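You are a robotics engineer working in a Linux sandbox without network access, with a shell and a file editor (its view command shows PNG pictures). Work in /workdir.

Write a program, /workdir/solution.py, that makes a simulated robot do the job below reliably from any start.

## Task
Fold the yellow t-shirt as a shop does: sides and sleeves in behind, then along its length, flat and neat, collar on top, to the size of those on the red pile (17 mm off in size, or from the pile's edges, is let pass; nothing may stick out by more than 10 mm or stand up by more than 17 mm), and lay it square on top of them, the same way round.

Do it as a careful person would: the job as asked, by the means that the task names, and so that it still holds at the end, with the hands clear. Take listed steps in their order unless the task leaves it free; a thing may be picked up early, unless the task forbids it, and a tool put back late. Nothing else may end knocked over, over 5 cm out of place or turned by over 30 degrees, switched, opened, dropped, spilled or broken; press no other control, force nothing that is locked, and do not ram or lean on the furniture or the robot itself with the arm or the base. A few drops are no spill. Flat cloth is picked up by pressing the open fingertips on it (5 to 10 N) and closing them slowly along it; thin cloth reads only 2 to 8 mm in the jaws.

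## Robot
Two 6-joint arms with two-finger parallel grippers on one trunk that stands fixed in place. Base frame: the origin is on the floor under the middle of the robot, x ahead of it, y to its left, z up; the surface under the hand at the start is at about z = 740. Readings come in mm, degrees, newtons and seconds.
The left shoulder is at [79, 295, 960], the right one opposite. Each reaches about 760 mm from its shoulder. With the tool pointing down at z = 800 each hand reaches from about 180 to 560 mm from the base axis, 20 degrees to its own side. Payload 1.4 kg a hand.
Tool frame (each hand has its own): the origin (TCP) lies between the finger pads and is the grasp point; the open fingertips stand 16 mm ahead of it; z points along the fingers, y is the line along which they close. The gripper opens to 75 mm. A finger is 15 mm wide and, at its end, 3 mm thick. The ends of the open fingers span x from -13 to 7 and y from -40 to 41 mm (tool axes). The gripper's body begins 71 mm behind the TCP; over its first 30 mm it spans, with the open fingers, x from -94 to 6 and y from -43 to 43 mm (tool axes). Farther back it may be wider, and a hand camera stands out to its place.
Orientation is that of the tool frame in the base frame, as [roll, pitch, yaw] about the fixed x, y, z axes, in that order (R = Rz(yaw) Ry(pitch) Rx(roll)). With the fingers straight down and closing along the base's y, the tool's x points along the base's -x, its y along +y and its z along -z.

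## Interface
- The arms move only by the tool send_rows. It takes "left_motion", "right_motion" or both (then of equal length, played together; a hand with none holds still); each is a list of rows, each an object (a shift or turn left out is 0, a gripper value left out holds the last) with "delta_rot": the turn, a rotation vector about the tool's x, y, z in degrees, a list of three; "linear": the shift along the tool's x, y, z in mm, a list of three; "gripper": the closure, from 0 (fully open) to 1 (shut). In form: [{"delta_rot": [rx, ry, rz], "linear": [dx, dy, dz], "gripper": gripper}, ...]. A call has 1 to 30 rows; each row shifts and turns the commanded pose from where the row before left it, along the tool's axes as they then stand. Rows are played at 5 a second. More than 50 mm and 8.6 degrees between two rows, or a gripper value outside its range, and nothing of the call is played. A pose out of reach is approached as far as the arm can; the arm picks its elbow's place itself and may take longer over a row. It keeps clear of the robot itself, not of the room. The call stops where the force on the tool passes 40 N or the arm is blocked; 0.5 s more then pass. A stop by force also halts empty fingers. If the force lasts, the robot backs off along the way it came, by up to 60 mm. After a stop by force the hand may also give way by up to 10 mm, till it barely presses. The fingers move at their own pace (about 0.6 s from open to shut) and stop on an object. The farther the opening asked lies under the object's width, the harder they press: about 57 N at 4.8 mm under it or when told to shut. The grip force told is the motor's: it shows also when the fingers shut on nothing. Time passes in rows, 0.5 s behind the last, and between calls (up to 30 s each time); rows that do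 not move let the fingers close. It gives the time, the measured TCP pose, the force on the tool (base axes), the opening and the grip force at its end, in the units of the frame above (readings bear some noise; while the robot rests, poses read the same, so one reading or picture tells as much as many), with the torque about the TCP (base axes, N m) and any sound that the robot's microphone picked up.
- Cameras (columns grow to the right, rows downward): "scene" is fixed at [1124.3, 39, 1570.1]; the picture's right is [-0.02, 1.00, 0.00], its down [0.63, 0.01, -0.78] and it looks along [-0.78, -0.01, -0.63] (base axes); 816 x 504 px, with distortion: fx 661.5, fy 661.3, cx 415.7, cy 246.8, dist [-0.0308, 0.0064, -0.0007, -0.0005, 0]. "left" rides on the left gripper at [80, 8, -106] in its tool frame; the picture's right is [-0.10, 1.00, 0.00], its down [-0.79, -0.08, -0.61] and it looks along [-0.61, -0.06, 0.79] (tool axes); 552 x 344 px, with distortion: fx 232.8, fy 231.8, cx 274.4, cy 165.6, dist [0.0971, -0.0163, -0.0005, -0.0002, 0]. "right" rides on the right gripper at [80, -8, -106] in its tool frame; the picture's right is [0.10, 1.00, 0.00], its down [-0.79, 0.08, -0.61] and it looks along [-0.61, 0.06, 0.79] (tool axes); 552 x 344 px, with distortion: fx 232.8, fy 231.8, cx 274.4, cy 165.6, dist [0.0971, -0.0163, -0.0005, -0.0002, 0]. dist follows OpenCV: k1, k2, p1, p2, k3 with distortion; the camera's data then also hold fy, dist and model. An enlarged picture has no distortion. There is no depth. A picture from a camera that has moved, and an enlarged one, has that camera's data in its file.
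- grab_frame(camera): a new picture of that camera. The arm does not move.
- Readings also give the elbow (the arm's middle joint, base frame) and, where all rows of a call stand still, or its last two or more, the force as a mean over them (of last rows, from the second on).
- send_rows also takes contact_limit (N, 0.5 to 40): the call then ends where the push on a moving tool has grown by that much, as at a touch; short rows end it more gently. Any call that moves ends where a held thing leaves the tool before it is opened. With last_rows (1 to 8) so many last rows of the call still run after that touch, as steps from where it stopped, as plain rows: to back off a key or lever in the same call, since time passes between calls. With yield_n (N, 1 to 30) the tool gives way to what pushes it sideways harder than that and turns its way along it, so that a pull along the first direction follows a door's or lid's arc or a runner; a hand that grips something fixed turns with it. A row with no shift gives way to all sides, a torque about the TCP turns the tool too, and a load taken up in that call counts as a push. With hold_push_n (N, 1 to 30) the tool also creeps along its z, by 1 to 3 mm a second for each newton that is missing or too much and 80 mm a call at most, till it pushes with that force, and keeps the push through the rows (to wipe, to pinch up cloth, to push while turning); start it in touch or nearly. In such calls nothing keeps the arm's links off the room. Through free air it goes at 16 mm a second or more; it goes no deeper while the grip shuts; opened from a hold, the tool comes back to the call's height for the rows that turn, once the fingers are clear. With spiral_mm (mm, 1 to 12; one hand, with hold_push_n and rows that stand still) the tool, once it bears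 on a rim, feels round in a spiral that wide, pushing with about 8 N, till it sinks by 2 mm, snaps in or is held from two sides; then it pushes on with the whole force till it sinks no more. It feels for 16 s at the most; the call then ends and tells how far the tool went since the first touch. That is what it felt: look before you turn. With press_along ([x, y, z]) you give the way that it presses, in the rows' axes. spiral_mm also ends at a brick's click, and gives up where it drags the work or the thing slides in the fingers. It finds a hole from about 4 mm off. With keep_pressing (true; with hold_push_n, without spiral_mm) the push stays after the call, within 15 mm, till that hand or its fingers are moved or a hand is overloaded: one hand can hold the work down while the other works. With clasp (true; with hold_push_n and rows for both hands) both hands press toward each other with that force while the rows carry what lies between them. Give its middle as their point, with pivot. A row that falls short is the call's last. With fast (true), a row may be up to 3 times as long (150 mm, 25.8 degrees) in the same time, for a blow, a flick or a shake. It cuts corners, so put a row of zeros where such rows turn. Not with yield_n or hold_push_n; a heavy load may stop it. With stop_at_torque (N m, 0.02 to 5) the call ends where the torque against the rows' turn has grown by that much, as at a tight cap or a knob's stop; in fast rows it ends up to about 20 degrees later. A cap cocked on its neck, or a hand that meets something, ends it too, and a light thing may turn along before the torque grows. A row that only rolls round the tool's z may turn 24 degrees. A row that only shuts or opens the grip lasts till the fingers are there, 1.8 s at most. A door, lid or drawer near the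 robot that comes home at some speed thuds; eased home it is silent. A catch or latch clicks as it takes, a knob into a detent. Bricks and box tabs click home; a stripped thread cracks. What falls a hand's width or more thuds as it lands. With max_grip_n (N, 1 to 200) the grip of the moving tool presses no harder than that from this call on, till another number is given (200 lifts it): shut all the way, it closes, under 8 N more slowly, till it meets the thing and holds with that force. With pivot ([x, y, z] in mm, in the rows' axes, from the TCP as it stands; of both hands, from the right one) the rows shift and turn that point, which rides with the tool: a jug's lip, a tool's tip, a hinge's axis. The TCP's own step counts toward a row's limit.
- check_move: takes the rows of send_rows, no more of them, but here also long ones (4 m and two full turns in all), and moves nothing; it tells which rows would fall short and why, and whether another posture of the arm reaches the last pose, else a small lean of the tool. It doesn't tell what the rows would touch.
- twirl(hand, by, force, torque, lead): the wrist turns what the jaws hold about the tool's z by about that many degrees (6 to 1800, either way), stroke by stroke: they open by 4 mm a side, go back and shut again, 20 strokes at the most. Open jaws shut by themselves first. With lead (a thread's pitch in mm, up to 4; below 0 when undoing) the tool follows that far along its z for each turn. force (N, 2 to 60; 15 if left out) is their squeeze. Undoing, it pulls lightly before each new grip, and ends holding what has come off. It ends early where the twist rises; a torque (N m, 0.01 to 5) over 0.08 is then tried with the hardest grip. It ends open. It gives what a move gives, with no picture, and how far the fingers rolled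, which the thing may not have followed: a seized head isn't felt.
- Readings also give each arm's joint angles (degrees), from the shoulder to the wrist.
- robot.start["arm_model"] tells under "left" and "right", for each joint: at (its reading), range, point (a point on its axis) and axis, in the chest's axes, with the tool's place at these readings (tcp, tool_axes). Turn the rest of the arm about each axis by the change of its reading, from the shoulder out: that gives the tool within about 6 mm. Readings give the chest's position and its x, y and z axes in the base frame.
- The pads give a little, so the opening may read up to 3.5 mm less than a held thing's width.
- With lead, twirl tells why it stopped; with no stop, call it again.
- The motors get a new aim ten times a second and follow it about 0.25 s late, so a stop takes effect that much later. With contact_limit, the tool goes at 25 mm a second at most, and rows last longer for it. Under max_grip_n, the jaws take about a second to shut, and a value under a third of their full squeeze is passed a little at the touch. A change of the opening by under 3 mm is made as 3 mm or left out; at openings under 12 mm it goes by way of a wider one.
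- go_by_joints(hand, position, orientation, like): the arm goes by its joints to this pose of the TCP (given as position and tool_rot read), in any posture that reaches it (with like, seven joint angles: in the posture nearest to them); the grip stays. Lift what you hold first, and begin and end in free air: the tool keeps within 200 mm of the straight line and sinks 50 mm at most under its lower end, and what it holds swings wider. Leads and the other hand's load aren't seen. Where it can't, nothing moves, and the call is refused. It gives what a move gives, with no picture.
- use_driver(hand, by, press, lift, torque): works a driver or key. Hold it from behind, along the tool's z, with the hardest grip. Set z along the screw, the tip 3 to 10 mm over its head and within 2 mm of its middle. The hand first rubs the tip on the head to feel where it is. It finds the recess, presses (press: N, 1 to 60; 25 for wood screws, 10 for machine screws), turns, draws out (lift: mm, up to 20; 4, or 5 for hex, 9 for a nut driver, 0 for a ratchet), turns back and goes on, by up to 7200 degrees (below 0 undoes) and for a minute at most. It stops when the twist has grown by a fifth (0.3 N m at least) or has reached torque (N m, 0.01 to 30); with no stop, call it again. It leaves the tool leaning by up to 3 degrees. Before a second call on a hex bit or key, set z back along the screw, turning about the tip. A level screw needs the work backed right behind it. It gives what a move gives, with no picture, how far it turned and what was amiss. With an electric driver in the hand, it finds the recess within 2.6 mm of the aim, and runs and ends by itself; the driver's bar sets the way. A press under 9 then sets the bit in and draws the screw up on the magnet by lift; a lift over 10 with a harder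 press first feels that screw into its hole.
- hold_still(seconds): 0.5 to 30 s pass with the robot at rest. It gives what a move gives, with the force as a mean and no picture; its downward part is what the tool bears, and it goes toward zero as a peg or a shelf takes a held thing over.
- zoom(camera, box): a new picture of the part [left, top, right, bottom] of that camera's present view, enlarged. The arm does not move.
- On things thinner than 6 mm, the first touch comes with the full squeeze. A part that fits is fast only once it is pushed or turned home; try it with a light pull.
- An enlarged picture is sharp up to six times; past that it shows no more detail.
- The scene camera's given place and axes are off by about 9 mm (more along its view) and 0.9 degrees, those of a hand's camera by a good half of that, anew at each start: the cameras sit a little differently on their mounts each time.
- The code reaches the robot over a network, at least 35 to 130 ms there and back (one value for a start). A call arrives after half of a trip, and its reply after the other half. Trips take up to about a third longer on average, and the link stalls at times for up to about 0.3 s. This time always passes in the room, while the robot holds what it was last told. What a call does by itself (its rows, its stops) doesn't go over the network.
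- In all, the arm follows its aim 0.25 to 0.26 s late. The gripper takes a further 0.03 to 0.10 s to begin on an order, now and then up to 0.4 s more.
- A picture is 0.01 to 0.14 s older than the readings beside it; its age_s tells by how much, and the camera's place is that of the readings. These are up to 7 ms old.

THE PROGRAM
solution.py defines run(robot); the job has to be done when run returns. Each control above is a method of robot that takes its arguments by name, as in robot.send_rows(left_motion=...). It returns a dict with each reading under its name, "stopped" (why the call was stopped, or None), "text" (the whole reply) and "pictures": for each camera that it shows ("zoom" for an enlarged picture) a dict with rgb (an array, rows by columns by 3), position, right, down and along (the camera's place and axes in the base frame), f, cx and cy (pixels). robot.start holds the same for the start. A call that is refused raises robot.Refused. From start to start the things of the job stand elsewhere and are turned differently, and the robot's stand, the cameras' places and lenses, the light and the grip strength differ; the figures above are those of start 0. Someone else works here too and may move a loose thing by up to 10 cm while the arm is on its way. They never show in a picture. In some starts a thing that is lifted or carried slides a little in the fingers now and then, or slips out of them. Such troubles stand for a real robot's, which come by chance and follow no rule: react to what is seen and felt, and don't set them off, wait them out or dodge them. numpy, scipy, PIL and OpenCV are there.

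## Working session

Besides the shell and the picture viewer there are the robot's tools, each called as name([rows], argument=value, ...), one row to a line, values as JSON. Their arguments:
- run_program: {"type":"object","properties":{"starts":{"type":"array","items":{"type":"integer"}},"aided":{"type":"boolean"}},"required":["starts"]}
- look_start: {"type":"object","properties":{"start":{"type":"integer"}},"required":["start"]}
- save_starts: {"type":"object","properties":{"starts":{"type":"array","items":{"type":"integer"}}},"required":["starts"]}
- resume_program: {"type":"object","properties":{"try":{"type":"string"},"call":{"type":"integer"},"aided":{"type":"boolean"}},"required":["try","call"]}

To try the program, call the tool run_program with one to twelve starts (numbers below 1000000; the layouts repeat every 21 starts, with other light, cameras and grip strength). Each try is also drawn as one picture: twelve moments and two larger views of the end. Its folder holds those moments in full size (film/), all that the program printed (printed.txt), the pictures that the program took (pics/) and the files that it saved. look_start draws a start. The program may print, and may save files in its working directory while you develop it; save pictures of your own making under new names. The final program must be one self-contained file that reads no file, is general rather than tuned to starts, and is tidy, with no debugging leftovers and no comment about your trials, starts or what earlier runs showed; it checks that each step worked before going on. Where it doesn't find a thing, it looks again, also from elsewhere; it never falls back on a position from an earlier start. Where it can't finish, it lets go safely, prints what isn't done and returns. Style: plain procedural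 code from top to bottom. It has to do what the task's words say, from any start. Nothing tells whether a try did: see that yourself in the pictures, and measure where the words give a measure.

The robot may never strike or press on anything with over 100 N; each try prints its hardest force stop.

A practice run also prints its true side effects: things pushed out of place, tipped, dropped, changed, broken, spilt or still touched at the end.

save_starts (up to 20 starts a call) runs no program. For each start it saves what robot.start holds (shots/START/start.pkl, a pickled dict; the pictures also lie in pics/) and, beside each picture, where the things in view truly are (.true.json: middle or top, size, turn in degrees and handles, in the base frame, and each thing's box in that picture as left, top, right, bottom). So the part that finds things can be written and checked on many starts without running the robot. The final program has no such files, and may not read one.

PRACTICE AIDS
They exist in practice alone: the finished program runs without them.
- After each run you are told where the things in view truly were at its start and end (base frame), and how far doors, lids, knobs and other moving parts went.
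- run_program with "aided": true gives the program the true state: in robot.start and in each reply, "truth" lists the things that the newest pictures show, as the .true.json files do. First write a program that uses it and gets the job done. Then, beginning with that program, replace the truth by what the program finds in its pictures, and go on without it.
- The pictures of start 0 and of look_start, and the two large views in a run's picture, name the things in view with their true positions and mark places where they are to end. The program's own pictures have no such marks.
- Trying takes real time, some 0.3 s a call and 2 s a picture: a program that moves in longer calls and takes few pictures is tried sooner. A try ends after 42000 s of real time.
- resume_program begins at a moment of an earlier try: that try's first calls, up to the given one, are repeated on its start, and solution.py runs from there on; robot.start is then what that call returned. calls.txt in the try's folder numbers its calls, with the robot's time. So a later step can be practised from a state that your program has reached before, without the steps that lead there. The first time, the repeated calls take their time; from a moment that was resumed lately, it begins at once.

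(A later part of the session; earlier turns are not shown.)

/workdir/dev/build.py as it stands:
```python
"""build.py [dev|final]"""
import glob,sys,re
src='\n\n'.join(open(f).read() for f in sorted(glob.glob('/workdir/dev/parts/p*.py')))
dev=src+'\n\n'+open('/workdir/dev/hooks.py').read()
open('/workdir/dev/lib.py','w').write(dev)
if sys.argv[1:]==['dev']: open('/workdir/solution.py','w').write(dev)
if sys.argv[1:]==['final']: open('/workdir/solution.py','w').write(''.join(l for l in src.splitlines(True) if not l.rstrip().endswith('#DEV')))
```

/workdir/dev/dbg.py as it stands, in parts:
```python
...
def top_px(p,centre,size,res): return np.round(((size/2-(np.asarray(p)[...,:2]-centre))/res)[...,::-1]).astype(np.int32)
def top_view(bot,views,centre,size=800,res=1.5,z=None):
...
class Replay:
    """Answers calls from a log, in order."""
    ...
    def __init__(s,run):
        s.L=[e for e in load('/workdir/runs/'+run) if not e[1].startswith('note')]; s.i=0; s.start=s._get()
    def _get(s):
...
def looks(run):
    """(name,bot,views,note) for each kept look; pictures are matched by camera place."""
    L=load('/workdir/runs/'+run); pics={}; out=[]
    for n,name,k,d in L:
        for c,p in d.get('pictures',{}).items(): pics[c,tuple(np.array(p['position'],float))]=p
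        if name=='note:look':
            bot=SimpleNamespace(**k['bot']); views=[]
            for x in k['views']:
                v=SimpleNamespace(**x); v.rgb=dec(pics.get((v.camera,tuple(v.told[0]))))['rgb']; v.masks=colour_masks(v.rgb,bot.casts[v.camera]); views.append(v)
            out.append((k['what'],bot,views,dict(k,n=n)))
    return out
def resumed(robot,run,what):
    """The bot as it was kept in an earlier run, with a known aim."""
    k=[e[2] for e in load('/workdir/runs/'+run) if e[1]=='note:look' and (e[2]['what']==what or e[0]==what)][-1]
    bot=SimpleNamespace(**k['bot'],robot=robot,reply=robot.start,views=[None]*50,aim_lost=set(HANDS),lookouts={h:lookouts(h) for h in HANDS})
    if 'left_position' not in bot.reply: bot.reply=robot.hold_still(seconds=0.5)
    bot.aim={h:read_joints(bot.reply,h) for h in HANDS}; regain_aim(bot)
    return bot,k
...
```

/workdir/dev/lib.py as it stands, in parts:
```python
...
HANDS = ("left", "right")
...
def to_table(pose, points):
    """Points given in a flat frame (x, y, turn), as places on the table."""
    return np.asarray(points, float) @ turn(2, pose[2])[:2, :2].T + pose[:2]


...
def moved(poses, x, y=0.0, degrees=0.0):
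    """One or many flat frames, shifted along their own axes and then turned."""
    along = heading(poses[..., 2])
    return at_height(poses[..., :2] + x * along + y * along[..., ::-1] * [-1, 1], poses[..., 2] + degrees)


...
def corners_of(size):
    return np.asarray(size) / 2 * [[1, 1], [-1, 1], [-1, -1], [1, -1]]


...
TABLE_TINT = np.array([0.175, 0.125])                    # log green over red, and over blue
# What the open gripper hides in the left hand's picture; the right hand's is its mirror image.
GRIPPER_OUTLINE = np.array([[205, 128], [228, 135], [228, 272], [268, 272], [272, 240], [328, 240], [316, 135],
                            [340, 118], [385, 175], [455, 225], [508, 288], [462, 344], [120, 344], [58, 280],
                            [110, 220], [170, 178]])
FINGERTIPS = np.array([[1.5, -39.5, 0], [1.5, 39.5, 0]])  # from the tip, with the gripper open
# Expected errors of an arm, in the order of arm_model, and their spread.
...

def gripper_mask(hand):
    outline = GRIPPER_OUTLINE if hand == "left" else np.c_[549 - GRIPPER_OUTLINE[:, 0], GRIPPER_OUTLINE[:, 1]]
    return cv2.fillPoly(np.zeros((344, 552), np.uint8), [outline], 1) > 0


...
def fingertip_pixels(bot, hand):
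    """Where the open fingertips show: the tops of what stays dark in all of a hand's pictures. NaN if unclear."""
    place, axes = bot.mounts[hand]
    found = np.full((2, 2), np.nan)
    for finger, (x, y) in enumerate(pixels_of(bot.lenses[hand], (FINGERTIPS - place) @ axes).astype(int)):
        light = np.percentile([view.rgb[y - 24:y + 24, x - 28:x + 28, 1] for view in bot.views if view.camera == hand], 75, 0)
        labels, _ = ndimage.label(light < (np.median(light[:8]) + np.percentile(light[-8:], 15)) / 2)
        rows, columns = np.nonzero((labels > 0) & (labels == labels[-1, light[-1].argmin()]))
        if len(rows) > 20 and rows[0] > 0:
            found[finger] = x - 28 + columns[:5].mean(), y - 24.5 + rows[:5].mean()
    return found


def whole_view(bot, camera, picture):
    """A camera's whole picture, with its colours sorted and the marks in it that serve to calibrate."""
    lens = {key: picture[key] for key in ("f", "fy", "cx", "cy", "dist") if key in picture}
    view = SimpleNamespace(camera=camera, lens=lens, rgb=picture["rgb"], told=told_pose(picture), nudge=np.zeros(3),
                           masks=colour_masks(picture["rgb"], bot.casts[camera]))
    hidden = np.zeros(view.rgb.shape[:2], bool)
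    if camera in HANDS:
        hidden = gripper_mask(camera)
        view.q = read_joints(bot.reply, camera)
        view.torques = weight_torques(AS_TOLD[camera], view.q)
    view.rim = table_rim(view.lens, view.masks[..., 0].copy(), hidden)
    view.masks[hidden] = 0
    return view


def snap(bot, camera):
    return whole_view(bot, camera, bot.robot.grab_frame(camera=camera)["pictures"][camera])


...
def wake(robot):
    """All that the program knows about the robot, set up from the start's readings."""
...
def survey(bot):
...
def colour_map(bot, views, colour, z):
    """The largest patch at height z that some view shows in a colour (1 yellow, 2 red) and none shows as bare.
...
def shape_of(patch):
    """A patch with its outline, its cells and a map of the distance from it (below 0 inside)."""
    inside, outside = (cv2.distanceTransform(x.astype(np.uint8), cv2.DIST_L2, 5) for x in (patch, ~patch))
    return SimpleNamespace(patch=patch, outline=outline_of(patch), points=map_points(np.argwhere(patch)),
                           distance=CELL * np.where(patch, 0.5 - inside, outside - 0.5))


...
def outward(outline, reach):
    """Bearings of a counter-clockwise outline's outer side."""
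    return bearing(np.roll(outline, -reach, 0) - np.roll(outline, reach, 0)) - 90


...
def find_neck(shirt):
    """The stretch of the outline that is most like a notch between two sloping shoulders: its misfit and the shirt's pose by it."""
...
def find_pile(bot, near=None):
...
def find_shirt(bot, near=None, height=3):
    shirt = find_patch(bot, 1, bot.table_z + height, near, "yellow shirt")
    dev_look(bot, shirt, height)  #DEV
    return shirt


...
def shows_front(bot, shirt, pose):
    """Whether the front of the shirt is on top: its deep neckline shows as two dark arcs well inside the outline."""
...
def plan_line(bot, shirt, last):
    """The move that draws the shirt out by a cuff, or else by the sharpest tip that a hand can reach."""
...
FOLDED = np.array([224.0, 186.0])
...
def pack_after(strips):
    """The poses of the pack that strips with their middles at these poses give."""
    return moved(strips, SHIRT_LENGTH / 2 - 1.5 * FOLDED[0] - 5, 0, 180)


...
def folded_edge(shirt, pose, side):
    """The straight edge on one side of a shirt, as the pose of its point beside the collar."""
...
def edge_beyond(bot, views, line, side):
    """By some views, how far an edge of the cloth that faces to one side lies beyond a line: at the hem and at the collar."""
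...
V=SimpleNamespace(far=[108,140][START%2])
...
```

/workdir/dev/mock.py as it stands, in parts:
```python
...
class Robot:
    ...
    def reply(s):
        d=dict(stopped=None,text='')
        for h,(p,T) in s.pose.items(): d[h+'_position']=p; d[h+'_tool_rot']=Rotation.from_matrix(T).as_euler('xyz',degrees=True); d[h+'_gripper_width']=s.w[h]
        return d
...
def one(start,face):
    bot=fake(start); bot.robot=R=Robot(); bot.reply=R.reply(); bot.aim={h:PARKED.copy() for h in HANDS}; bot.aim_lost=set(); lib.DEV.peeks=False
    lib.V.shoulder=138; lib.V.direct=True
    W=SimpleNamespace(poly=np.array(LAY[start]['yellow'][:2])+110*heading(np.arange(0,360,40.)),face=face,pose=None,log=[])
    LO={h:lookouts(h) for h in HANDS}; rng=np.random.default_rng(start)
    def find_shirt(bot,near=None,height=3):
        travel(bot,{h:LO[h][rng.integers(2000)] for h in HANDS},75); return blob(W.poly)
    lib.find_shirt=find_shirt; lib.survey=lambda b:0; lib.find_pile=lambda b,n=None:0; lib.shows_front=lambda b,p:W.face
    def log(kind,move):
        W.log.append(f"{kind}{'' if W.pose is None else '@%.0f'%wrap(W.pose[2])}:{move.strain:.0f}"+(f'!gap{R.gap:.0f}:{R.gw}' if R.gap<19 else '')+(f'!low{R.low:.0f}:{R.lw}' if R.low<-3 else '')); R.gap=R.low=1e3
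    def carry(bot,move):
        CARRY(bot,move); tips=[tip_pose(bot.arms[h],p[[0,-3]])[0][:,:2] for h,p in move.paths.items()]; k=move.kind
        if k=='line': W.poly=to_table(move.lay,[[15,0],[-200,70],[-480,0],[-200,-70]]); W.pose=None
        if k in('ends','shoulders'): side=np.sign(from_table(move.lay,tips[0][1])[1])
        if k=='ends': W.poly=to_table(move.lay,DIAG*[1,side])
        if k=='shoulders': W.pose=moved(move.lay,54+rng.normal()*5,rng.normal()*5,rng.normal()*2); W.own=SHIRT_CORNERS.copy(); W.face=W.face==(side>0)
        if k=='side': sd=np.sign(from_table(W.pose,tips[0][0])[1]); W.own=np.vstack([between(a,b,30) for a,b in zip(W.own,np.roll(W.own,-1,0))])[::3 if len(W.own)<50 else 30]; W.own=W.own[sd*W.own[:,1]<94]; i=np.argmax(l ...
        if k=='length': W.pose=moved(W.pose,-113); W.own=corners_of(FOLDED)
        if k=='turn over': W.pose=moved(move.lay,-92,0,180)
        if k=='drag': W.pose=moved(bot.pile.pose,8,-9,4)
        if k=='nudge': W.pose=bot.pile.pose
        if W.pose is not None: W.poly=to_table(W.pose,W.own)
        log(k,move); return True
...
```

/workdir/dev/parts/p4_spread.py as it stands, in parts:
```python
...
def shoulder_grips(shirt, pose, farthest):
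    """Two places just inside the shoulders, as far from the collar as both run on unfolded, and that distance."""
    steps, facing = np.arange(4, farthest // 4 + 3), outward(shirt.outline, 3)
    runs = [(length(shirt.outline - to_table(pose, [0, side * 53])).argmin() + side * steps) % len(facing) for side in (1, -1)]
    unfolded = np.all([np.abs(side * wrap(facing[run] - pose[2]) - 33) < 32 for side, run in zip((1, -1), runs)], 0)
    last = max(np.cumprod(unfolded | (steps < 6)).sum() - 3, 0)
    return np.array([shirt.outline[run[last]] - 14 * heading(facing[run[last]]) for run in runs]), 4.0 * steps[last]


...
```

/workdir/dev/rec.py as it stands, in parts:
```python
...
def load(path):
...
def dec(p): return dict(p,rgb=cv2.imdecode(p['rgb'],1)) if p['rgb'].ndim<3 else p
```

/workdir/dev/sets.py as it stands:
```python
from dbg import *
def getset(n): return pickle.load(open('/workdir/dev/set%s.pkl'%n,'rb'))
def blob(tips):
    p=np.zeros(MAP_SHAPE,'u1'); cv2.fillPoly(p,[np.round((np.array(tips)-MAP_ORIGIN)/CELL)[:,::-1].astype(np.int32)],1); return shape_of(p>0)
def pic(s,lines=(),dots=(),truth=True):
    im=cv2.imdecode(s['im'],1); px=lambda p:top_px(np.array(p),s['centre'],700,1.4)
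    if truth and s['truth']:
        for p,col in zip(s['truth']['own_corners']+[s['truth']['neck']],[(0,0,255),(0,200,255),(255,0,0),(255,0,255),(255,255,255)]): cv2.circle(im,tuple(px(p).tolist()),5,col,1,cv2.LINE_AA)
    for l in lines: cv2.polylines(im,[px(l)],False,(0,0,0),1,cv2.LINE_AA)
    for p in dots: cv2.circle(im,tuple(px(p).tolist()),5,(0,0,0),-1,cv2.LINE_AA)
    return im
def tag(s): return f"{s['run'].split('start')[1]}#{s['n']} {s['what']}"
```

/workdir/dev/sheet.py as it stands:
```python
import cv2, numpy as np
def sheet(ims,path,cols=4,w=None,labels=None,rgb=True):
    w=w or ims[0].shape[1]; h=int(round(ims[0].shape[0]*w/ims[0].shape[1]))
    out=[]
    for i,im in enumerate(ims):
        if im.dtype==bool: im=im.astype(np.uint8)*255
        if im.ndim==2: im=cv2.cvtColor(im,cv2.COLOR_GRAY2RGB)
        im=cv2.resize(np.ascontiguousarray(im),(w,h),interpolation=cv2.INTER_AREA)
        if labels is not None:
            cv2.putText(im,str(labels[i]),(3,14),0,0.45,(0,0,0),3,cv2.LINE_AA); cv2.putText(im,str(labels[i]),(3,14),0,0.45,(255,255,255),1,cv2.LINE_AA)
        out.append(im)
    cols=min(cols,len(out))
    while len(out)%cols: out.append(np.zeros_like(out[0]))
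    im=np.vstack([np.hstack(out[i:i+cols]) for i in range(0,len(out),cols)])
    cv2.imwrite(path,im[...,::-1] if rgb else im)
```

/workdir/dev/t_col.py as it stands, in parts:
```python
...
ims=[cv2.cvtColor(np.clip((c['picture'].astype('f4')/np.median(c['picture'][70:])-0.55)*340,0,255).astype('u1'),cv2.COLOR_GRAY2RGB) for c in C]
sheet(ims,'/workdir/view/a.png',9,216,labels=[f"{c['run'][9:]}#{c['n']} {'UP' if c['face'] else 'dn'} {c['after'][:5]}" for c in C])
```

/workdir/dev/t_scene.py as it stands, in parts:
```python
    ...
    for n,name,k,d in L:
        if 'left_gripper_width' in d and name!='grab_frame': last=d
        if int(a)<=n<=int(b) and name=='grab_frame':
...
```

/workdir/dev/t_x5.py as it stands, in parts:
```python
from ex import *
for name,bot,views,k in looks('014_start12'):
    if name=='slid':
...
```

```bash
cd /workdir/dev; python3 - <<'EOF'
def sub(f,a,b):
    s=open(f).read(); assert s.count(a)==1,(f,a,s.count(a)); open(f,'w').write(s.replace(a,b))
f='parts/p4_spread.py'
sub(f,'np.arange(4, farthest // 4 + 3), outward(shirt.outline, 3)','np.arange(7, farthest // 4 + 3), outward(shirt.outline, 4)')
sub(f,'np.cumprod(unfolded | (steps < 6)).sum()','np.cumprod(unfolded).sum()')
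f='mock.py'
sub(f,"lib.V.shoulder=138; lib.V.direct=True","lib.V.far=108; lib.onto_line=lambda bot,marks,*a:{h:np.zeros(3) for h in marks}")
sub(f,"lib.shows_front=lambda b,p:W.face","lib.shows_front=lambda b,s,p:W.face")
sub(f,"if k=='length': W.pose=moved(W.pose,-113); W.own=corners_of(FOLDED)","if k=='length': W.pose=pack_after(moved(W.pose,-215)); W.own=corners_of(FOLDED)")
sub(f,"        if k=='turn over': W.pose=moved(move.lay,-92,0,180)\n","")
sub(f,"if k=='drag': W.pose","if k=='tow': k+='(%.0f,%.0f)e%.0f'%(*move.dev['grip'],move.dev['err']); W.pose")
sub(f,"W.pose=moved(move.lay,54+","W.pose=moved(move.lay,50+")
EOF
python3 build.py; time ./py mock.py 2 5 9 12 20
```

```text
2 up 22s line:0 ends:1 shoulders@-28:2 side@-28:1 SLIDE@52:4 side@52:0 SLIDE@136:2 length@-44:8 tow(-49,-78)e1@2:5 nudge@-2:0
2 dn 20s line:0 ends:1 shoulders@160:1 side@160:3!gap10:travel<come_down[8] SLIDE@-127:1 side@-127:1 SLIDE@-180:1 length@0:4 tow(-51,-77)e0@2:2 nudge@-2:0
5 up 15s line:0 ends:0 shoulders@-157:2 side@-157:4!gap7:travel<come_down[7] SLIDE@150:1 side@150:3 length@-30:7 tow(-2,-77)e-1@14:3 nudge@10:0
5 dn 21s line:0 ends:0 shoulders@-15:2 side@-15:2!gap-3:let_go<carry_out[6] SLIDE@52:1 side@52:0 SLIDE@-180:3 length@0:5 tow(-50,-77)e1@14:3 nudge@10:0
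9 up 20s line:0 ends:1 shoulders@-23:2 side@-23:2 SLIDE@-113:1 side@-113:1 SLIDE@-158:1 length@22:2 tow(-97,-78)e1@27:2 nudge@23:0
9 dn 14s line:0 ends:1 shoulders@157:1 side@157:5!gap14:travel<come_down[7] SLIDE@-150:1 side@-150:2!gap8:travel<come_down[5] length@30:3 tow(-95,-77)e0@27:2 nudge@23:0
12 up 21s line:1 ends:1 shoulders@-25:2 side@-25:2 SLIDE@-113:2 side@-113:1 SLIDE@-165:1 length@15:4 tow(-54,-78)e1@13:2 nudge@9:1
12 dn 15s line:1 ends:1 shoulders@155:1 side@155:3!gap11:travel<come_down[7] SLIDE@-150:1 side@-150:2!gap13:travel<come_down[7] length@30:6 tow(-55,-78)e1@13:2 nudge@9:1
20 up 22s line:1 ends:1 shoulders@179:1 shoulders@-6:1 side@-6:2 SLIDE@75:1 side@75:1 SLIDE@-180:4 length@0:6 tow(-50,-77)e0@13:3 nudge@9:0
20 dn 20s line:1 ends:1 shoulders@-166:1 side@-166:4 SLIDE@127:1 side@127:1 SLIDE@-180:1 length@0:6 tow(-50,-77)e0@13:2 nudge@9:0
real	1m39.208s
user	2m58.374s
sys	0m13.279s
```

```bash
cd /workdir/dev; cat > t_held.py <<'EOF'
from dbg import *
import lib
ims=[]
for run in('012_start12','014_start12'):
    L=load('/workdir/runs/'+run); lk=[e[2] for e in L if e[1]=='note:look']; bot=SimpleNamespace(**lk[0]['bot']); frames=[]
    for n,name,k,d in L:
        if 'left_position' in d: reply=d
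        if name=='grab_frame' and k['camera'] in HANDS and reply['left_gripper_width']<20:
            bot.reply=reply; frames.append(whole_view(bot,k['camera'],dec(d['pictures'][k['camera']])))
        if name=='note:look' and k['what']=='side': break
    views=frames[-2:]; shirt=SimpleNamespace(outline=lk[0]['outline']); pose=np.array([509.3,-182.3,263.7])
    e=folded_edge(shirt,pose,1); line=moved(e,0,-186)
    print(edge_beyond(bot,views,line,-1),edge_beyond(bot,views,e,1))
    after=[x for x in looks(run) if x[0]=='side'][0]
    print('after',edge_beyond(after[1],after[2][1:],line,-1),edge_beyond(after[1],after[2][1:],e,1))
    for v in views:
        ims.append(v.rgb); im=top_view(bot,[v],np.array([500,0]),600,1.5).copy()
        for l in(line,e): cv2.polylines(im,[top_px(to_table(l,[[0,0],[-430,0]]),np.array([500,0]),600,1.5)],False,(0,0,0),1)
        ims.append(im)
sheet(ims,'/workdir/view/a.png',4)
EOF
./py t_held.py
```

```text
edge 1 at collar 94 hem 111 rough 3.0
   edge pts -1 36 -380:-18(14) -300:-22(10) -220:-26(10) -140:-29(2)
   edge pts 1 9 -380:-2(3) -300:-4(6)
[-15.9 -36.6] [-2.2 -6.6]
   edge pts -1 205 -380:12(34) -300:17(45) -220:21(57) -140:26(45) -60:44(24)
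   edge pts 1 227 -380:-21(41) -300:-24(51) -220:-30(50) -140:-36(50) -60:-42(35)
after [ 7.2 38. ] [-15.7 -46.3]
edge 1 at collar 93 hem 111 rough 3.3
   edge pts -1 14 -380:1(6) -140:8(2) -60:8(6)
   edge pts 1 37 -380:1(5) -300:-4(12) -220:-6(10) -140:-6(10)
[0.5 9.4] [  1.4 -10.4]
   edge pts -1 136 -380:5(39) -300:4(32) -220:4(25) -140:3(25) -60:6(15)
   edge pts 1 188 -380:-10(40) -300:-9(40) -220:-8(40) -140:-8(40) -60:-4(28)
after [4.2 4.2] [-10.8  -4.8]
```

View /workdir/view/a.png

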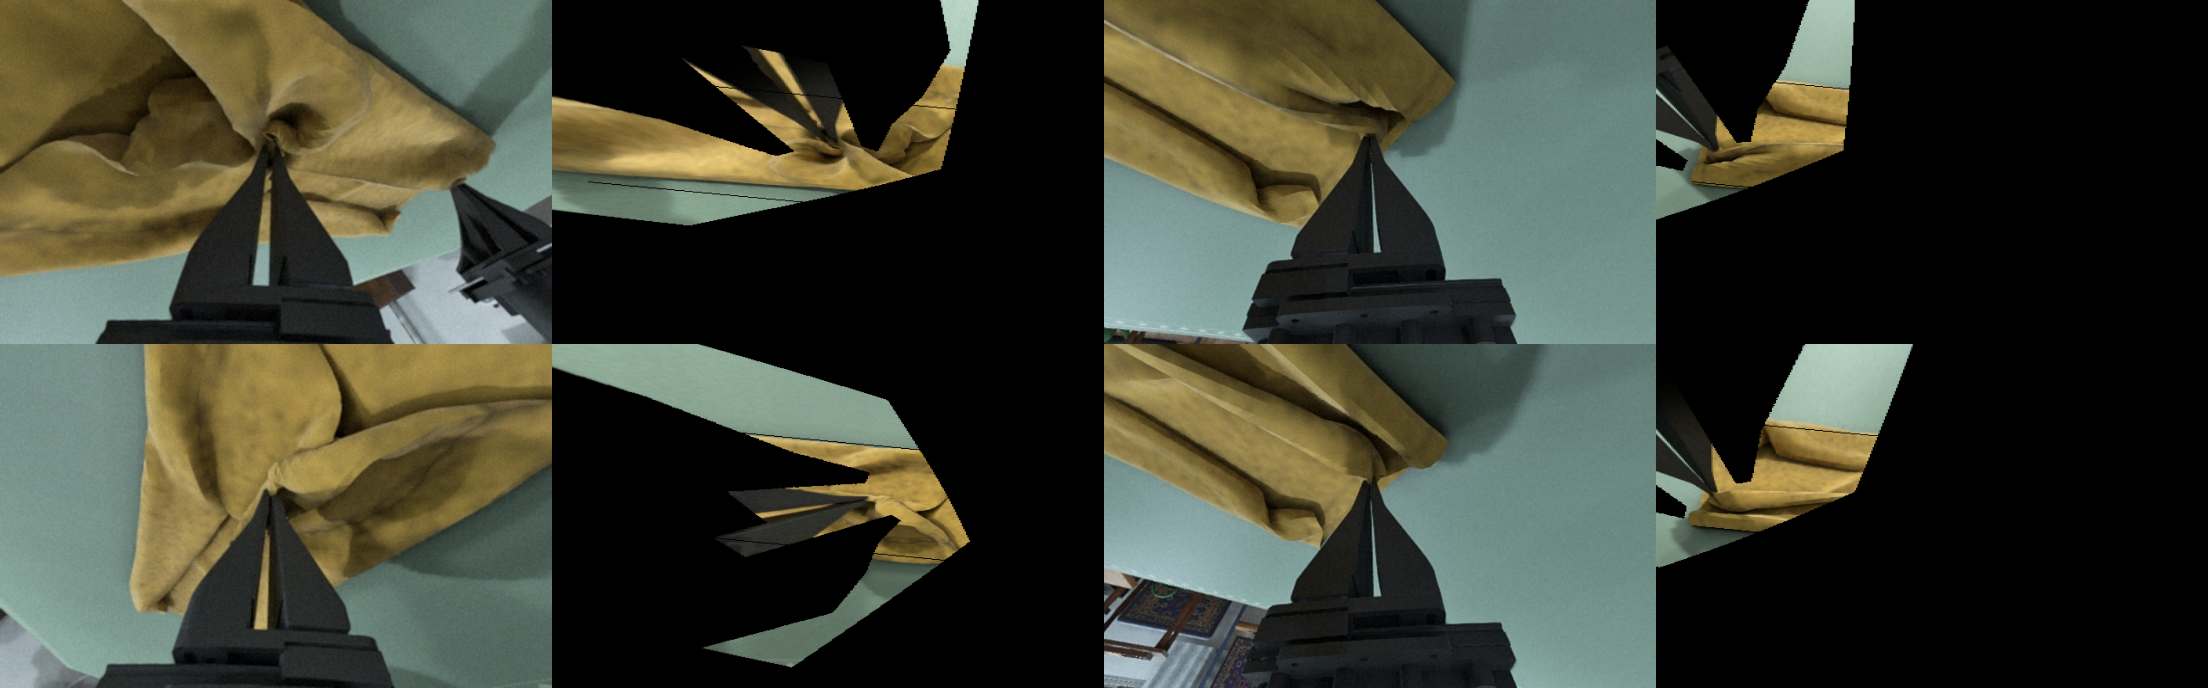

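```bash
cd /workdir/dev; python3 - <<'EOF'
def sub(f,a,b):
    s=open(f).read(); assert s.count(a)==1,(f,a,s.count(a)); open(f,'w').write(s.replace(a,b))
f='parts/p2_sight.py'
sub(f,'''FINGERTIPS =''','''SHUT_OUTLINE = np.array([[255, 122], [294, 122], [355, 205], [415, 255], [450, 344], [99, 344], [134, 255], [190, 205]])
FINGERTIPS =''')
sub(f,'''def gripper_mask(hand):
    outline = GRIPPER_OUTLINE if hand == "left" else np.c_[549 - GRIPPER_OUTLINE[:, 0], GRIPPER_OUTLINE[:, 1]]
    return cv2.fillPoly(np.zeros((344, 552), np.uint8), [outline], 1) > 0''','''def gripper_mask(hand, shut=False):
    x, y = (SHUT_OUTLINE if shut else GRIPPER_OUTLINE).T
    return cv2.fillPoly(np.zeros((344, 552), np.uint8), [np.c_[x if hand == "left" else 549 - x, y]], 1) > 0''')
sub(f,'''hidden = gripper_mask(camera)
''','''hidden = gripper_mask(camera, bot.reply[camera + "_gripper_width"] < 25)
''')
sub(f,"# What the open gripper hides in the left hand's picture;","# What the open and the shut gripper hide in the left hand's picture;")
EOF
python3 build.py dev; ./py t_held.py; cat > t_rep.py <<'EOF'
# replay of the first calls, to catch slips in the perception code
from dbg import *
import lib
R=Replay('016_start12'); R.n=0; bot=wake(R); survey(bot); print(bot.table,bot.table_z)
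try:
    find_pile(bot); sh=find_shirt(bot,None,8); m=plan_line(bot,sh,None); print(m.lay,m.strain)
except AssertionError as e: print('diverged',e)
for name,b,views,k in looks('016_start10')[3:5]:
    for v in views:
        if v.camera in HANDS: v.masks[gripper_mask(v.camera)]=0
    s=shape_of(colour_map(b,views,1,b.table_z+3)); print(name,len(s.points)*4,find_neck(s))
C=pickle.load(open('collars.pkl','rb'))
from sets import getset,blob
S=getset('016'); lib.dev_face=lambda *a:None
for c in C[:12]:
    s=[s for s in S if s['run']==c['run'] and s['n']<=c['n']][-1]; lib.close_up=lambda b,g:np.pad(c['picture'].astype('f4'),((0,1),(0,0)),'edge')
    print(c['face'],shows_front(bot,blob(s['outline']),c['pose']),end=' | ')
EOF
./py t_rep.py
```

```text
edge 1 at collar 94 hem 111 rough 3.0
   edge pts -1 36 -380:-18(14) -300:-22(10) -220:-26(10) -140:-29(2)
   edge pts 1 14 -380:-3(8) -300:-4(6)
[-15.9 -36.6] [-3.2 -4.6]
   edge pts -1 205 -380:12(34) -300:17(45) -220:21(57) -140:26(45) -60:44(24)
   edge pts 1 227 -380:-21(41) -300:-24(51) -220:-30(50) -140:-36(50) -60:-42(35)
after [ 7.2 38. ] [-15.7 -46.3]
edge 1 at collar 93 hem 111 rough 3.3
   edge pts -1 18 -380:1(6) -140:8(6) -60:8(6)
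   edge pts 1 59 -380:-4(19) -300:-5(20) -220:-6(10) -140:-6(10)
[0.5 9.5] [-3.3 -7.2]
   edge pts -1 136 -380:5(39) -300:4(32) -220:4(25) -140:3(25) -60:6(15)
   edge pts 1 188 -380:-10(40) -300:-9(40) -220:-8(40) -140:-8(40) -60:-4(28)
after [4.2 4.2] [-10.8  -4.8]
[  -0.3  990.5 1166.4 -206.9  561.3] 739.3434838897725
PILE [ 462.1 -399.1    7.9] [218.1 184.3] [([466.0, -403.0, 771.0], -81.0), ([466.0, -394.0, 750.0], -84.0)]
LOOK #0 after heap t=0min area 32300 views 5 {'centre': [482.0, -128.0, 772.0], 'top_z': 857.0} 
[340. 280. 120.] 0.3397000103742665
ends 79548 (np.float64(0.9647718676210992), array([ 483.3,   26.6, -140.6]))
shoulders 137224 (np.float64(0.7210093707935892), array([ 293.5,  241.1, -209.7]))
True True | True True | True True | False False | False False | False False | False False | False False | False False | False False | False False | True False | 
```

run_program(starts=[1,2,3,4,5,6,7,8,9,10,12,15], aided=true)

```text
start 1: the program ran to its end; ended at 490 s after 337 calls; force stops 0; side effects: none; picture: runs/017_start1/film.png
truly, at the start (base frame, mm): yellow t-shirt middle [508.0, -76.0, 773.0], its own corners (two of the hem, then the upper outer ends) [[446.0, -58.0, 741.0], [480.0, -75.0, 741.0], [513.0, -173.0, 741.0], [475.0, 11.0, 741.0]], the middle of its top edge [599.0, -112.0, 741.0], 22% lying open; folded red t-shirt middle [493.0, -376.0, 771.0], turned -109.0 degrees; folded red t-shirt middle [491.0, -370.0, 750.0], turned -112.0 degrees
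truly, at the end (base frame, mm): yellow t-shirt middle [497.0, -370.0, 793.0], its own corners (two of the hem, then the upper outer ends) [[624.0, -347.0, 764.0], [559.0, -440.0, 799.0], [532.0, -374.0, 789.0], [550.0, -357.0, 787.0]], the middle of its top edge [557.0, -433.0, 809.0], 29% lying open; folded red t-shirt middle [476.0, -381.0, 771.0], turned -111.0 degrees; folded red t-shirt middle [488.0, -371.0, 750.0], turned -113.0 degrees

start 2: the program ran to its end; ended at 300 s after 223 calls; force stops 0; side effects: none; picture: runs/017_start2/film.png
truly, at the start (base frame, mm): yellow t-shirt middle [394.0, 143.0, 772.0], its own corners (two of the hem, then the upper outer ends) [[329.0, 145.0, 741.0], [366.0, 137.0, 741.0], [422.0, 50.0, 741.0], [341.0, 220.0, 741.0]], the middle of its top edge [491.0, 130.0, 741.0], 22% lying open; folded red t-shirt middle [426.0, -261.0, 771.0], turned -92.0 degrees; folded red t-shirt middle [425.0, -260.0, 750.0], turned -95.0 degrees
truly, at the end (base frame, mm): yellow t-shirt middle [415.0, -249.0, 794.0], its own corners (two of the hem, then the upper outer ends) [[482.0, -208.0, 797.0], [476.0, -275.0, 791.0], [479.0, -230.0, 790.0], [423.0, -155.0, 788.0]], the middle of its top edge [529.0, -272.0, 783.0], 29% lying open; folded red t-shirt middle [426.0, -261.0, 771.0], turned -92.0 degrees

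start 3: the program ran to its end; ended at 642 s after 406 calls; force stops 0; side effects: none; picture: runs/017_start3/film.png
truly, at the start (base frame, mm): yellow t-shirt middle [465.0, -296.0, 772.0], its own corners (two of the hem, then the upper outer ends) [[426.0, -245.0, 741.0], [444.0, -279.0, 741.0], [413.0, -378.0, 741.0], [490.0, -206.0, 741.0]], the middle of its top edge [518.0, -379.0, 741.0], 22% lying open; folded red t-shirt middle [268.0, -499.0, 771.0], turned -131.0 degrees; folded red t-shirt middle [272.0, -495.0, 750.0], turned -133.0 degrees
truly, at the end (base frame, mm): yellow t-shirt middle [594.0, -175.0, 749.0], its own corners (two of the hem, then the upper outer ends) [[398.0, -341.0, 742.0], [377.0, -47.0, 753.0], [650.0, 55.0, 741.0], [726.0, -392.0, 753.0]], the middle of its top edge [695.0, -179.0, 742.0], 73% lying open; folded red t-shirt middle [268.0, -499.0, 771.0], turned -131.0 degrees; folded red t-shirt middle [272.0, -495.0, 750.0], turned -133.0 degrees

start 4: the program ran to its end; ended at 528 s after 351 calls; force stops 1, the hardest at 40 N; side effects: none; picture: runs/017_start4/film.png
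truly, at the start (base frame, mm): yellow t-shirt middle [561.0, 57.0, 773.0], its own corners (two of the hem, then the upper outer ends) [[498.0, 71.0, 741.0], [533.0, 56.0, 741.0], [573.0, -39.0, 741.0], [522.0, 142.0, 741.0]], the middle of its top edge [654.0, 28.0, 741.0], 22% lying open; folded red t-shirt middle [441.0, -298.0, 771.0], turned -76.0 degrees; folded red t-shirt middle [439.0, -289.0, 750.0], turned -79.0 degrees
truly, at the end (base frame, mm): yellow t-shirt middle [603.0, 125.0, 748.0], its own corners (two of the hem, then the upper outer ends) [[533.0, -80.0, 757.0], [490.0, -49.0, 753.0], [639.0, 207.0, 763.0], [701.0, 190.0, 760.0]], the middle of its top edge [666.0, 303.0, 742.0], 51% lying open; folded red t-shirt middle [441.0, -298.0, 771.0], turned -76.0 degrees

start 5: the program ran to its end; ended at 355 s after 244 calls; force stops 0; side effects: none; picture: runs/017_start5/film.png
truly, at the start (base frame, mm): yellow t-shirt middle [461.0, -253.0, 773.0], its own corners (two of the hem, then the upper outer ends) [[401.0, -230.0, 741.0], [434.0, -250.0, 741.0], [460.0, -349.0, 741.0], [434.0, -163.0, 741.0]], the middle of its top edge [550.0, -294.0, 741.0], 22% lying open; folded red t-shirt middle [522.0, -508.0, 771.0], turned -80.0 degrees; folded red t-shirt middle [522.0, -499.0, 750.0], turned -82.0 degrees
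truly, at the end (base frame, mm): yellow t-shirt middle [513.0, -500.0, 793.0], its own corners (two of the hem, then the upper outer ends) [[558.0, -393.0, 784.0], [573.0, -451.0, 789.0], [568.0, -480.0, 790.0], [490.0, -433.0, 791.0]], the middle of its top edge [614.0, -528.0, 783.0], 29% lying open

start 6: the program ran to its end; ended at 343 s after 235 calls; force stops 0; side effects: none; picture: runs/017_start6/film.png
truly, at the start (base frame, mm): yellow t-shirt middle [535.0, 56.0, 772.0], its own corners (two of the hem, then the upper outer ends) [[471.0, 50.0, 741.0], [508.0, 47.0, 741.0], [577.0, -31.0, 741.0], [470.0, 125.0, 741.0]], the middle of its top edge [632.0, 59.0, 741.0], 22% lying open; folded red t-shirt middle [405.0, -262.0, 771.0], turned -87.0 degrees; folded red t-shirt middle [405.0, -258.0, 750.0], turned -90.0 degrees
truly, at the end (base frame, mm): yellow t-shirt middle [388.0, -255.0, 793.0], its own corners (two of the hem, then the upper outer ends) [[438.0, -220.0, 792.0], [451.0, -264.0, 791.0], [410.0, -231.0, 797.0], [383.0, -162.0, 793.0]], the middle of its top edge [513.0, -263.0, 783.0], 30% lying open; folded red t-shirt middle [405.0, -263.0, 771.0], turned -87.0 degrees

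start 7: the program ran to its end; ended at 566 s after 380 calls; force stops 1, the hardest at 40 N; side effects: none; picture: runs/017_start7/film.png
truly, at the start (base frame, mm): yellow t-shirt middle [507.0, 12.0, 772.0], its own corners (two of the hem, then the upper outer ends) [[443.0, 13.0, 741.0], [481.0, 5.0, 741.0], [538.0, -80.0, 741.0], [453.0, 88.0, 741.0]], the middle of its top edge [605.0, 1.0, 741.0], 22% lying open; folded red t-shirt middle [459.0, -360.0, 771.0], turned -92.0 degrees; folded red t-shirt middle [457.0, -359.0, 750.0], turned -94.0 degrees
truly, at the end (base frame, mm): yellow t-shirt middle [442.0, 41.0, 754.0], its own corners (two of the hem, then the upper outer ends) [[340.0, 281.0, 742.0], [378.0, 106.0, 744.0], [557.0, -54.0, 741.0], [553.0, 29.0, 747.0]], the middle of its top edge [569.0, -84.0, 749.0], 36% lying open; folded red t-shirt middle [459.0, -360.0, 771.0], turned -91.0 degrees; folded red t-shirt middle [457.0, -359.0, 750.0], turned -94.0 degrees

start 8: the program ran to its end; ended at 424 s after 279 calls; force stops 0; side effects: none; picture: runs/017_start8/film.png
truly, at the start (base frame, mm): yellow t-shirt middle [484.0, 98.0, 772.0], its own corners (two of the hem, then the upper outer ends) [[419.0, 100.0, 741.0], [456.0, 92.0, 741.0], [513.0, 5.0, 741.0], [430.0, 174.0, 741.0]], the middle of its top edge [581.0, 86.0, 741.0], 22% lying open; folded red t-shirt middle [506.0, -257.0, 771.0], turned -71.0 degrees; folded red t-shirt middle [504.0, -252.0, 750.0], turned -73.0 degrees
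truly, at the end (base frame, mm): yellow t-shirt middle [470.0, -249.0, 793.0], its own corners (two of the hem, then the upper outer ends) [[466.0, -141.0, 757.0], [493.0, -205.0, 794.0], [503.0, -233.0, 802.0], [448.0, -200.0, 811.0]], the middle of its top edge [590.0, -236.0, 783.0], 30% lying open

start 9: the program ran to its end; ended at 559 s after 362 calls; force stops 0; side effects: none; picture: runs/017_start9/film.png
truly, at the start (base frame, mm): yellow t-shirt middle [505.0, -5.0, 773.0], its own corners (two of the hem, then the upper outer ends) [[447.0, 22.0, 741.0], [478.0, 0.0, 741.0], [496.0, -101.0, 741.0], [486.0, 86.0, 741.0]], the middle of its top edge [590.0, -54.0, 741.0], 22% lying open; folded red t-shirt middle [436.0, -361.0, 771.0], turned -67.0 degrees; folded red t-shirt middle [433.0, -359.0, 750.0], turned -69.0 degrees
truly, at the end (base frame, mm): yellow t-shirt middle [632.0, 78.0, 754.0], its own corners (two of the hem, then the upper outer ends) [[517.0, 245.0, 742.0], [666.0, 311.0, 744.0], [628.0, -9.0, 768.0], [574.0, -59.0, 743.0]], the middle of its top edge [655.0, -127.0, 767.0], 48% lying open; folded red t-shirt middle [436.0, -361.0, 771.0], turned -67.0 degrees; folded red t-shirt middle [433.0, -359.0, 750.0], turned -69.0 degrees

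start 10: the program ran to its end; ended at 545 s after 343 calls; force stops 1, the hardest at 40 N; side effects: none; picture: runs/017_start10/film.png
truly, at the start (base frame, mm): yellow t-shirt middle [513.0, -39.0, 772.0], its own corners (two of the hem, then the upper outer ends) [[456.0, -8.0, 741.0], [486.0, -32.0, 741.0], [498.0, -134.0, 741.0], [499.0, 54.0, 741.0]], the middle of its top edge [594.0, -93.0, 741.0], 22% lying open; folded red t-shirt middle [399.0, -309.0, 771.0], turned -76.0 degrees; folded red t-shirt middle [397.0, -300.0, 750.0], turned -78.0 degrees
truly, at the end (base frame, mm): yellow t-shirt middle [392.0, -286.0, 794.0], its own corners (two of the hem, then the upper outer ends) [[447.0, -242.0, 790.0], [472.0, -288.0, 795.0], [437.0, -350.0, 787.0], [445.0, -262.0, 792.0]], the middle of its top edge [502.0, -260.0, 782.0], 29% lying open; folded red t-shirt middle [399.0, -309.0, 771.0], turned -76.0 degrees; folded red t-shirt middle [397.0, -300.0, 750.0], turned -78.0 degrees

start 12: the program ran to its end; ended at 527 s after 366 calls; force stops 2, the hardest at 40 N; side effects: none; picture: runs/017_start12/film.png
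truly, at the start (base frame, mm): yellow t-shirt middle [482.0, -128.0, 772.0], its own corners (two of the hem, then the upper outer ends) [[419.0, -145.0, 741.0], [457.0, -141.0, 741.0], [537.0, -208.0, 741.0], [408.0, -70.0, 741.0]], the middle of its top edge [578.0, -111.0, 741.0], 23% lying open; folded red t-shirt middle [466.0, -403.0, 771.0], turned -81.0 degrees; folded red t-shirt middle [466.0, -394.0, 750.0], turned -84.0 degrees
truly, at the end (base frame, mm): yellow t-shirt middle [455.0, -401.0, 795.0], its own corners (two of the hem, then the upper outer ends) [[541.0, -393.0, 794.0], [536.0, -438.0, 792.0], [457.0, -371.0, 801.0], [459.0, -351.0, 793.0]], the middle of its top edge [563.0, -405.0, 783.0], 27% lying open; folded red t-shirt middle [466.0, -403.0, 771.0], turned -81.0 degrees; folded red t-shirt middle [466.0, -394.0, 750.0], turned -84.0 degrees

start 15: the program ran to its end; ended at 544 s after 354 calls; force stops 0; side effects: none; picture: runs/017_start15/film.png
truly, at the start (base frame, mm): yellow t-shirt middle [546.0, 124.0, 773.0], its own corners (two of the hem, then the upper outer ends) [[483.0, 137.0, 741.0], [518.0, 123.0, 741.0], [559.0, 28.0, 741.0], [506.0, 209.0, 741.0]], the middle of its top edge [640.0, 96.0, 741.0], 22% lying open; folded red t-shirt middle [548.0, -281.0, 771.0], turned -94.0 degrees; folded red t-shirt middle [546.0, -281.0, 750.0], turned -97.0 degrees
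truly, at the end (base frame, mm): yellow t-shirt middle [543.0, 95.0, 745.0], its own corners (two of the hem, then the upper outer ends) [[638.0, 336.0, 746.0], [746.0, 166.0, 753.0], [465.0, 57.0, 757.0], [322.0, 175.0, 748.0]], the middle of its top edge [424.0, -58.0, 742.0], 73% lying open
```

```bash
cd /workdir/dev; cat > summ.py <<'EOF'
"""summ.py run [starts]: one line a start"""
import sys,glob,re,os
runs=[f'/workdir/runs/{sys.argv[1]}_start{s}' for s in sys.argv[2:]] or sorted(glob.glob(f'/workdir/runs/{sys.argv[1]}_*'),key=lambda r:int(r.split('start')[1]))
for r in runs:
    o=[]
    for l in open(r+'/printed.txt'):
        if l.startswith('MOVE'): o.append(l.split()[1])
        elif l.startswith('   missed') or l.startswith('   lost'): o[-1]+='!'+l.split()[0]
        elif l.startswith('FACE'): o.append('['+l.split()[2][0]+('WRONG' if 'WRONG' in l else '')+']')
        elif l.startswith('FOLDED'): o.append('<%s>'%'x'.join('%.0f'%float(x) for x in re.findall(r'\[(.*?)\]',l)[1].split()))
        elif l.startswith('ON PILE'): o.append('off'+l.split()[-1])
        elif l.startswith(('SPOILT','Not done','Traceback','END')): o.append('**'+l.strip()[:60]+'**')
    print(r.split('start')[1]+':',' '.join(o))
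EOF
python3 summ.py 017; ./py show.py 017 1 2 5 6 cols=10 size=700 res=3.4
```

```text
1: line ends line ends [u] shoulders [d] hem line ends [d] shoulders [d] side!missed side slide side <424x184> slide <426x184> slide <424x184> length <208x189> tow <184x214> off57.7 nudge <215x211> off34.8 nudge <209x215> off44.5 nudge <213x216> off34.8 **END cpu 86.949963688 min 109.88512497345606**
2: line ends [d] shoulders [d] side slide side <430x180> slide <429x176> length <203x181> tow <228x188> off47.8 nudge <220x190> off23.8 nudge <220x190> off12.1 nudge <222x192> off3.6 **END cpu 44.687369907 min 69.04637696345647**
3: line line line line ends [d] shoulders [d] shoulders [d] side slide **SPOILT the shirt no longer lies flat** [d] hem [d] line ends hem [d] slide side!missed side slide **SPOILT the shirt no longer lies flat** [d] line ends line ends line ends **Not done: dev time limit** **END cpu 119.074858656 min 137.52098124027253**
4: line ends line ends [uWRONG] shoulders line ends [d] shoulders [d] shoulders [d] shoulders [d] shoulders [d] line line ends line ends [u] shoulders [d] side slide side!missed side **Not done: dev time limit** **END cpu 72.89533302 min 133.10368513266246**
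5: line ends hem [u] shoulders [d] side slide side <419x178> slide <425x177> length <218x178> tow <211x190> off63.5 nudge <209x211> off19.4 nudge <209x221> off17.0 nudge <206x220> off17.3 **END cpu 50.8381039 min 73.75153379042943**
6: line!lost line ends [d] shoulders [d] side slide side <429x180> slide <432x180> length <244x177> tow <241x188> off36.5 nudge <243x188> off26.6 nudge <243x193> off16.1 nudge <238x193> off13.9 **END cpu 44.78367716 min 78.99760214885076**
7: line ends line ends hem [d] shoulders [d] shoulders [d] shoulders [d] shoulders!missed [d] line ends [u] shoulders [d] side slide side <419x182> slide <425x172> length!missed <429x176> length <214x184> tow <209x212> off46.5 nudge <207x231> off17.5 nudge <209x234> **SPOILT the shirt is not folded to its size** line **Not done: dev time limit** **END cpu 85.45752321 min 131.70851902564365**
8: line ends [d] line ends [u] shoulders hem [u] shoulders [d] side slide side <420x190> slide <408x190> length <215x188> tow <216x194> off106.5 nudge <215x206> off21.5 nudge <212x215> off11.1 nudge!lost <213x215> off12.3 **END cpu 64.667286385 min 99.29033096234004**
9: line ends line ends [d] shoulders [d] shoulders hem [d] slide side slide **SPOILT the shirt no longer lies flat** line ends hem line ends [u] shoulders [d] hem [u] shoulders line ends line ends **Not done: dev time limit** **END cpu 92.303272205 min 136.65078454812368**
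10: line ends [d] shoulders line ends [d] shoulders [d] hem [u] shoulders hem [u] shoulders hem line line ends [d] shoulders [d] side slide side <419x182> length <202x189> tow **Not done: dev time limit** **END cpu 92.046896434 min 132.38932407299677**
12: line ends line ends [d] shoulders!missed [d] shoulders!missed [d] shoulders [d] shoulders line!missed [d] shoulders [d] shoulders [d] side!missed **SPOILT the shirt no longer lies flat** [d] shoulders [d] side slide side <428x181> length <196x190> tow <215x194> off22.1 nudge <214x192> off11.9 nudge <214x192> off6.1 **END cpu 78.95276169 min 117.30583204030991**
15: line ends line ends [u] line ends line ends line ends [d] shoulders [d] side slide **SPOILT the shirt no longer lies flat** [d] shoulders [d] shoulders line ends [d] shoulders [d] side slide **Not done: dev time limit** **END cpu 88.136080922 min 134.45292477607728**
```

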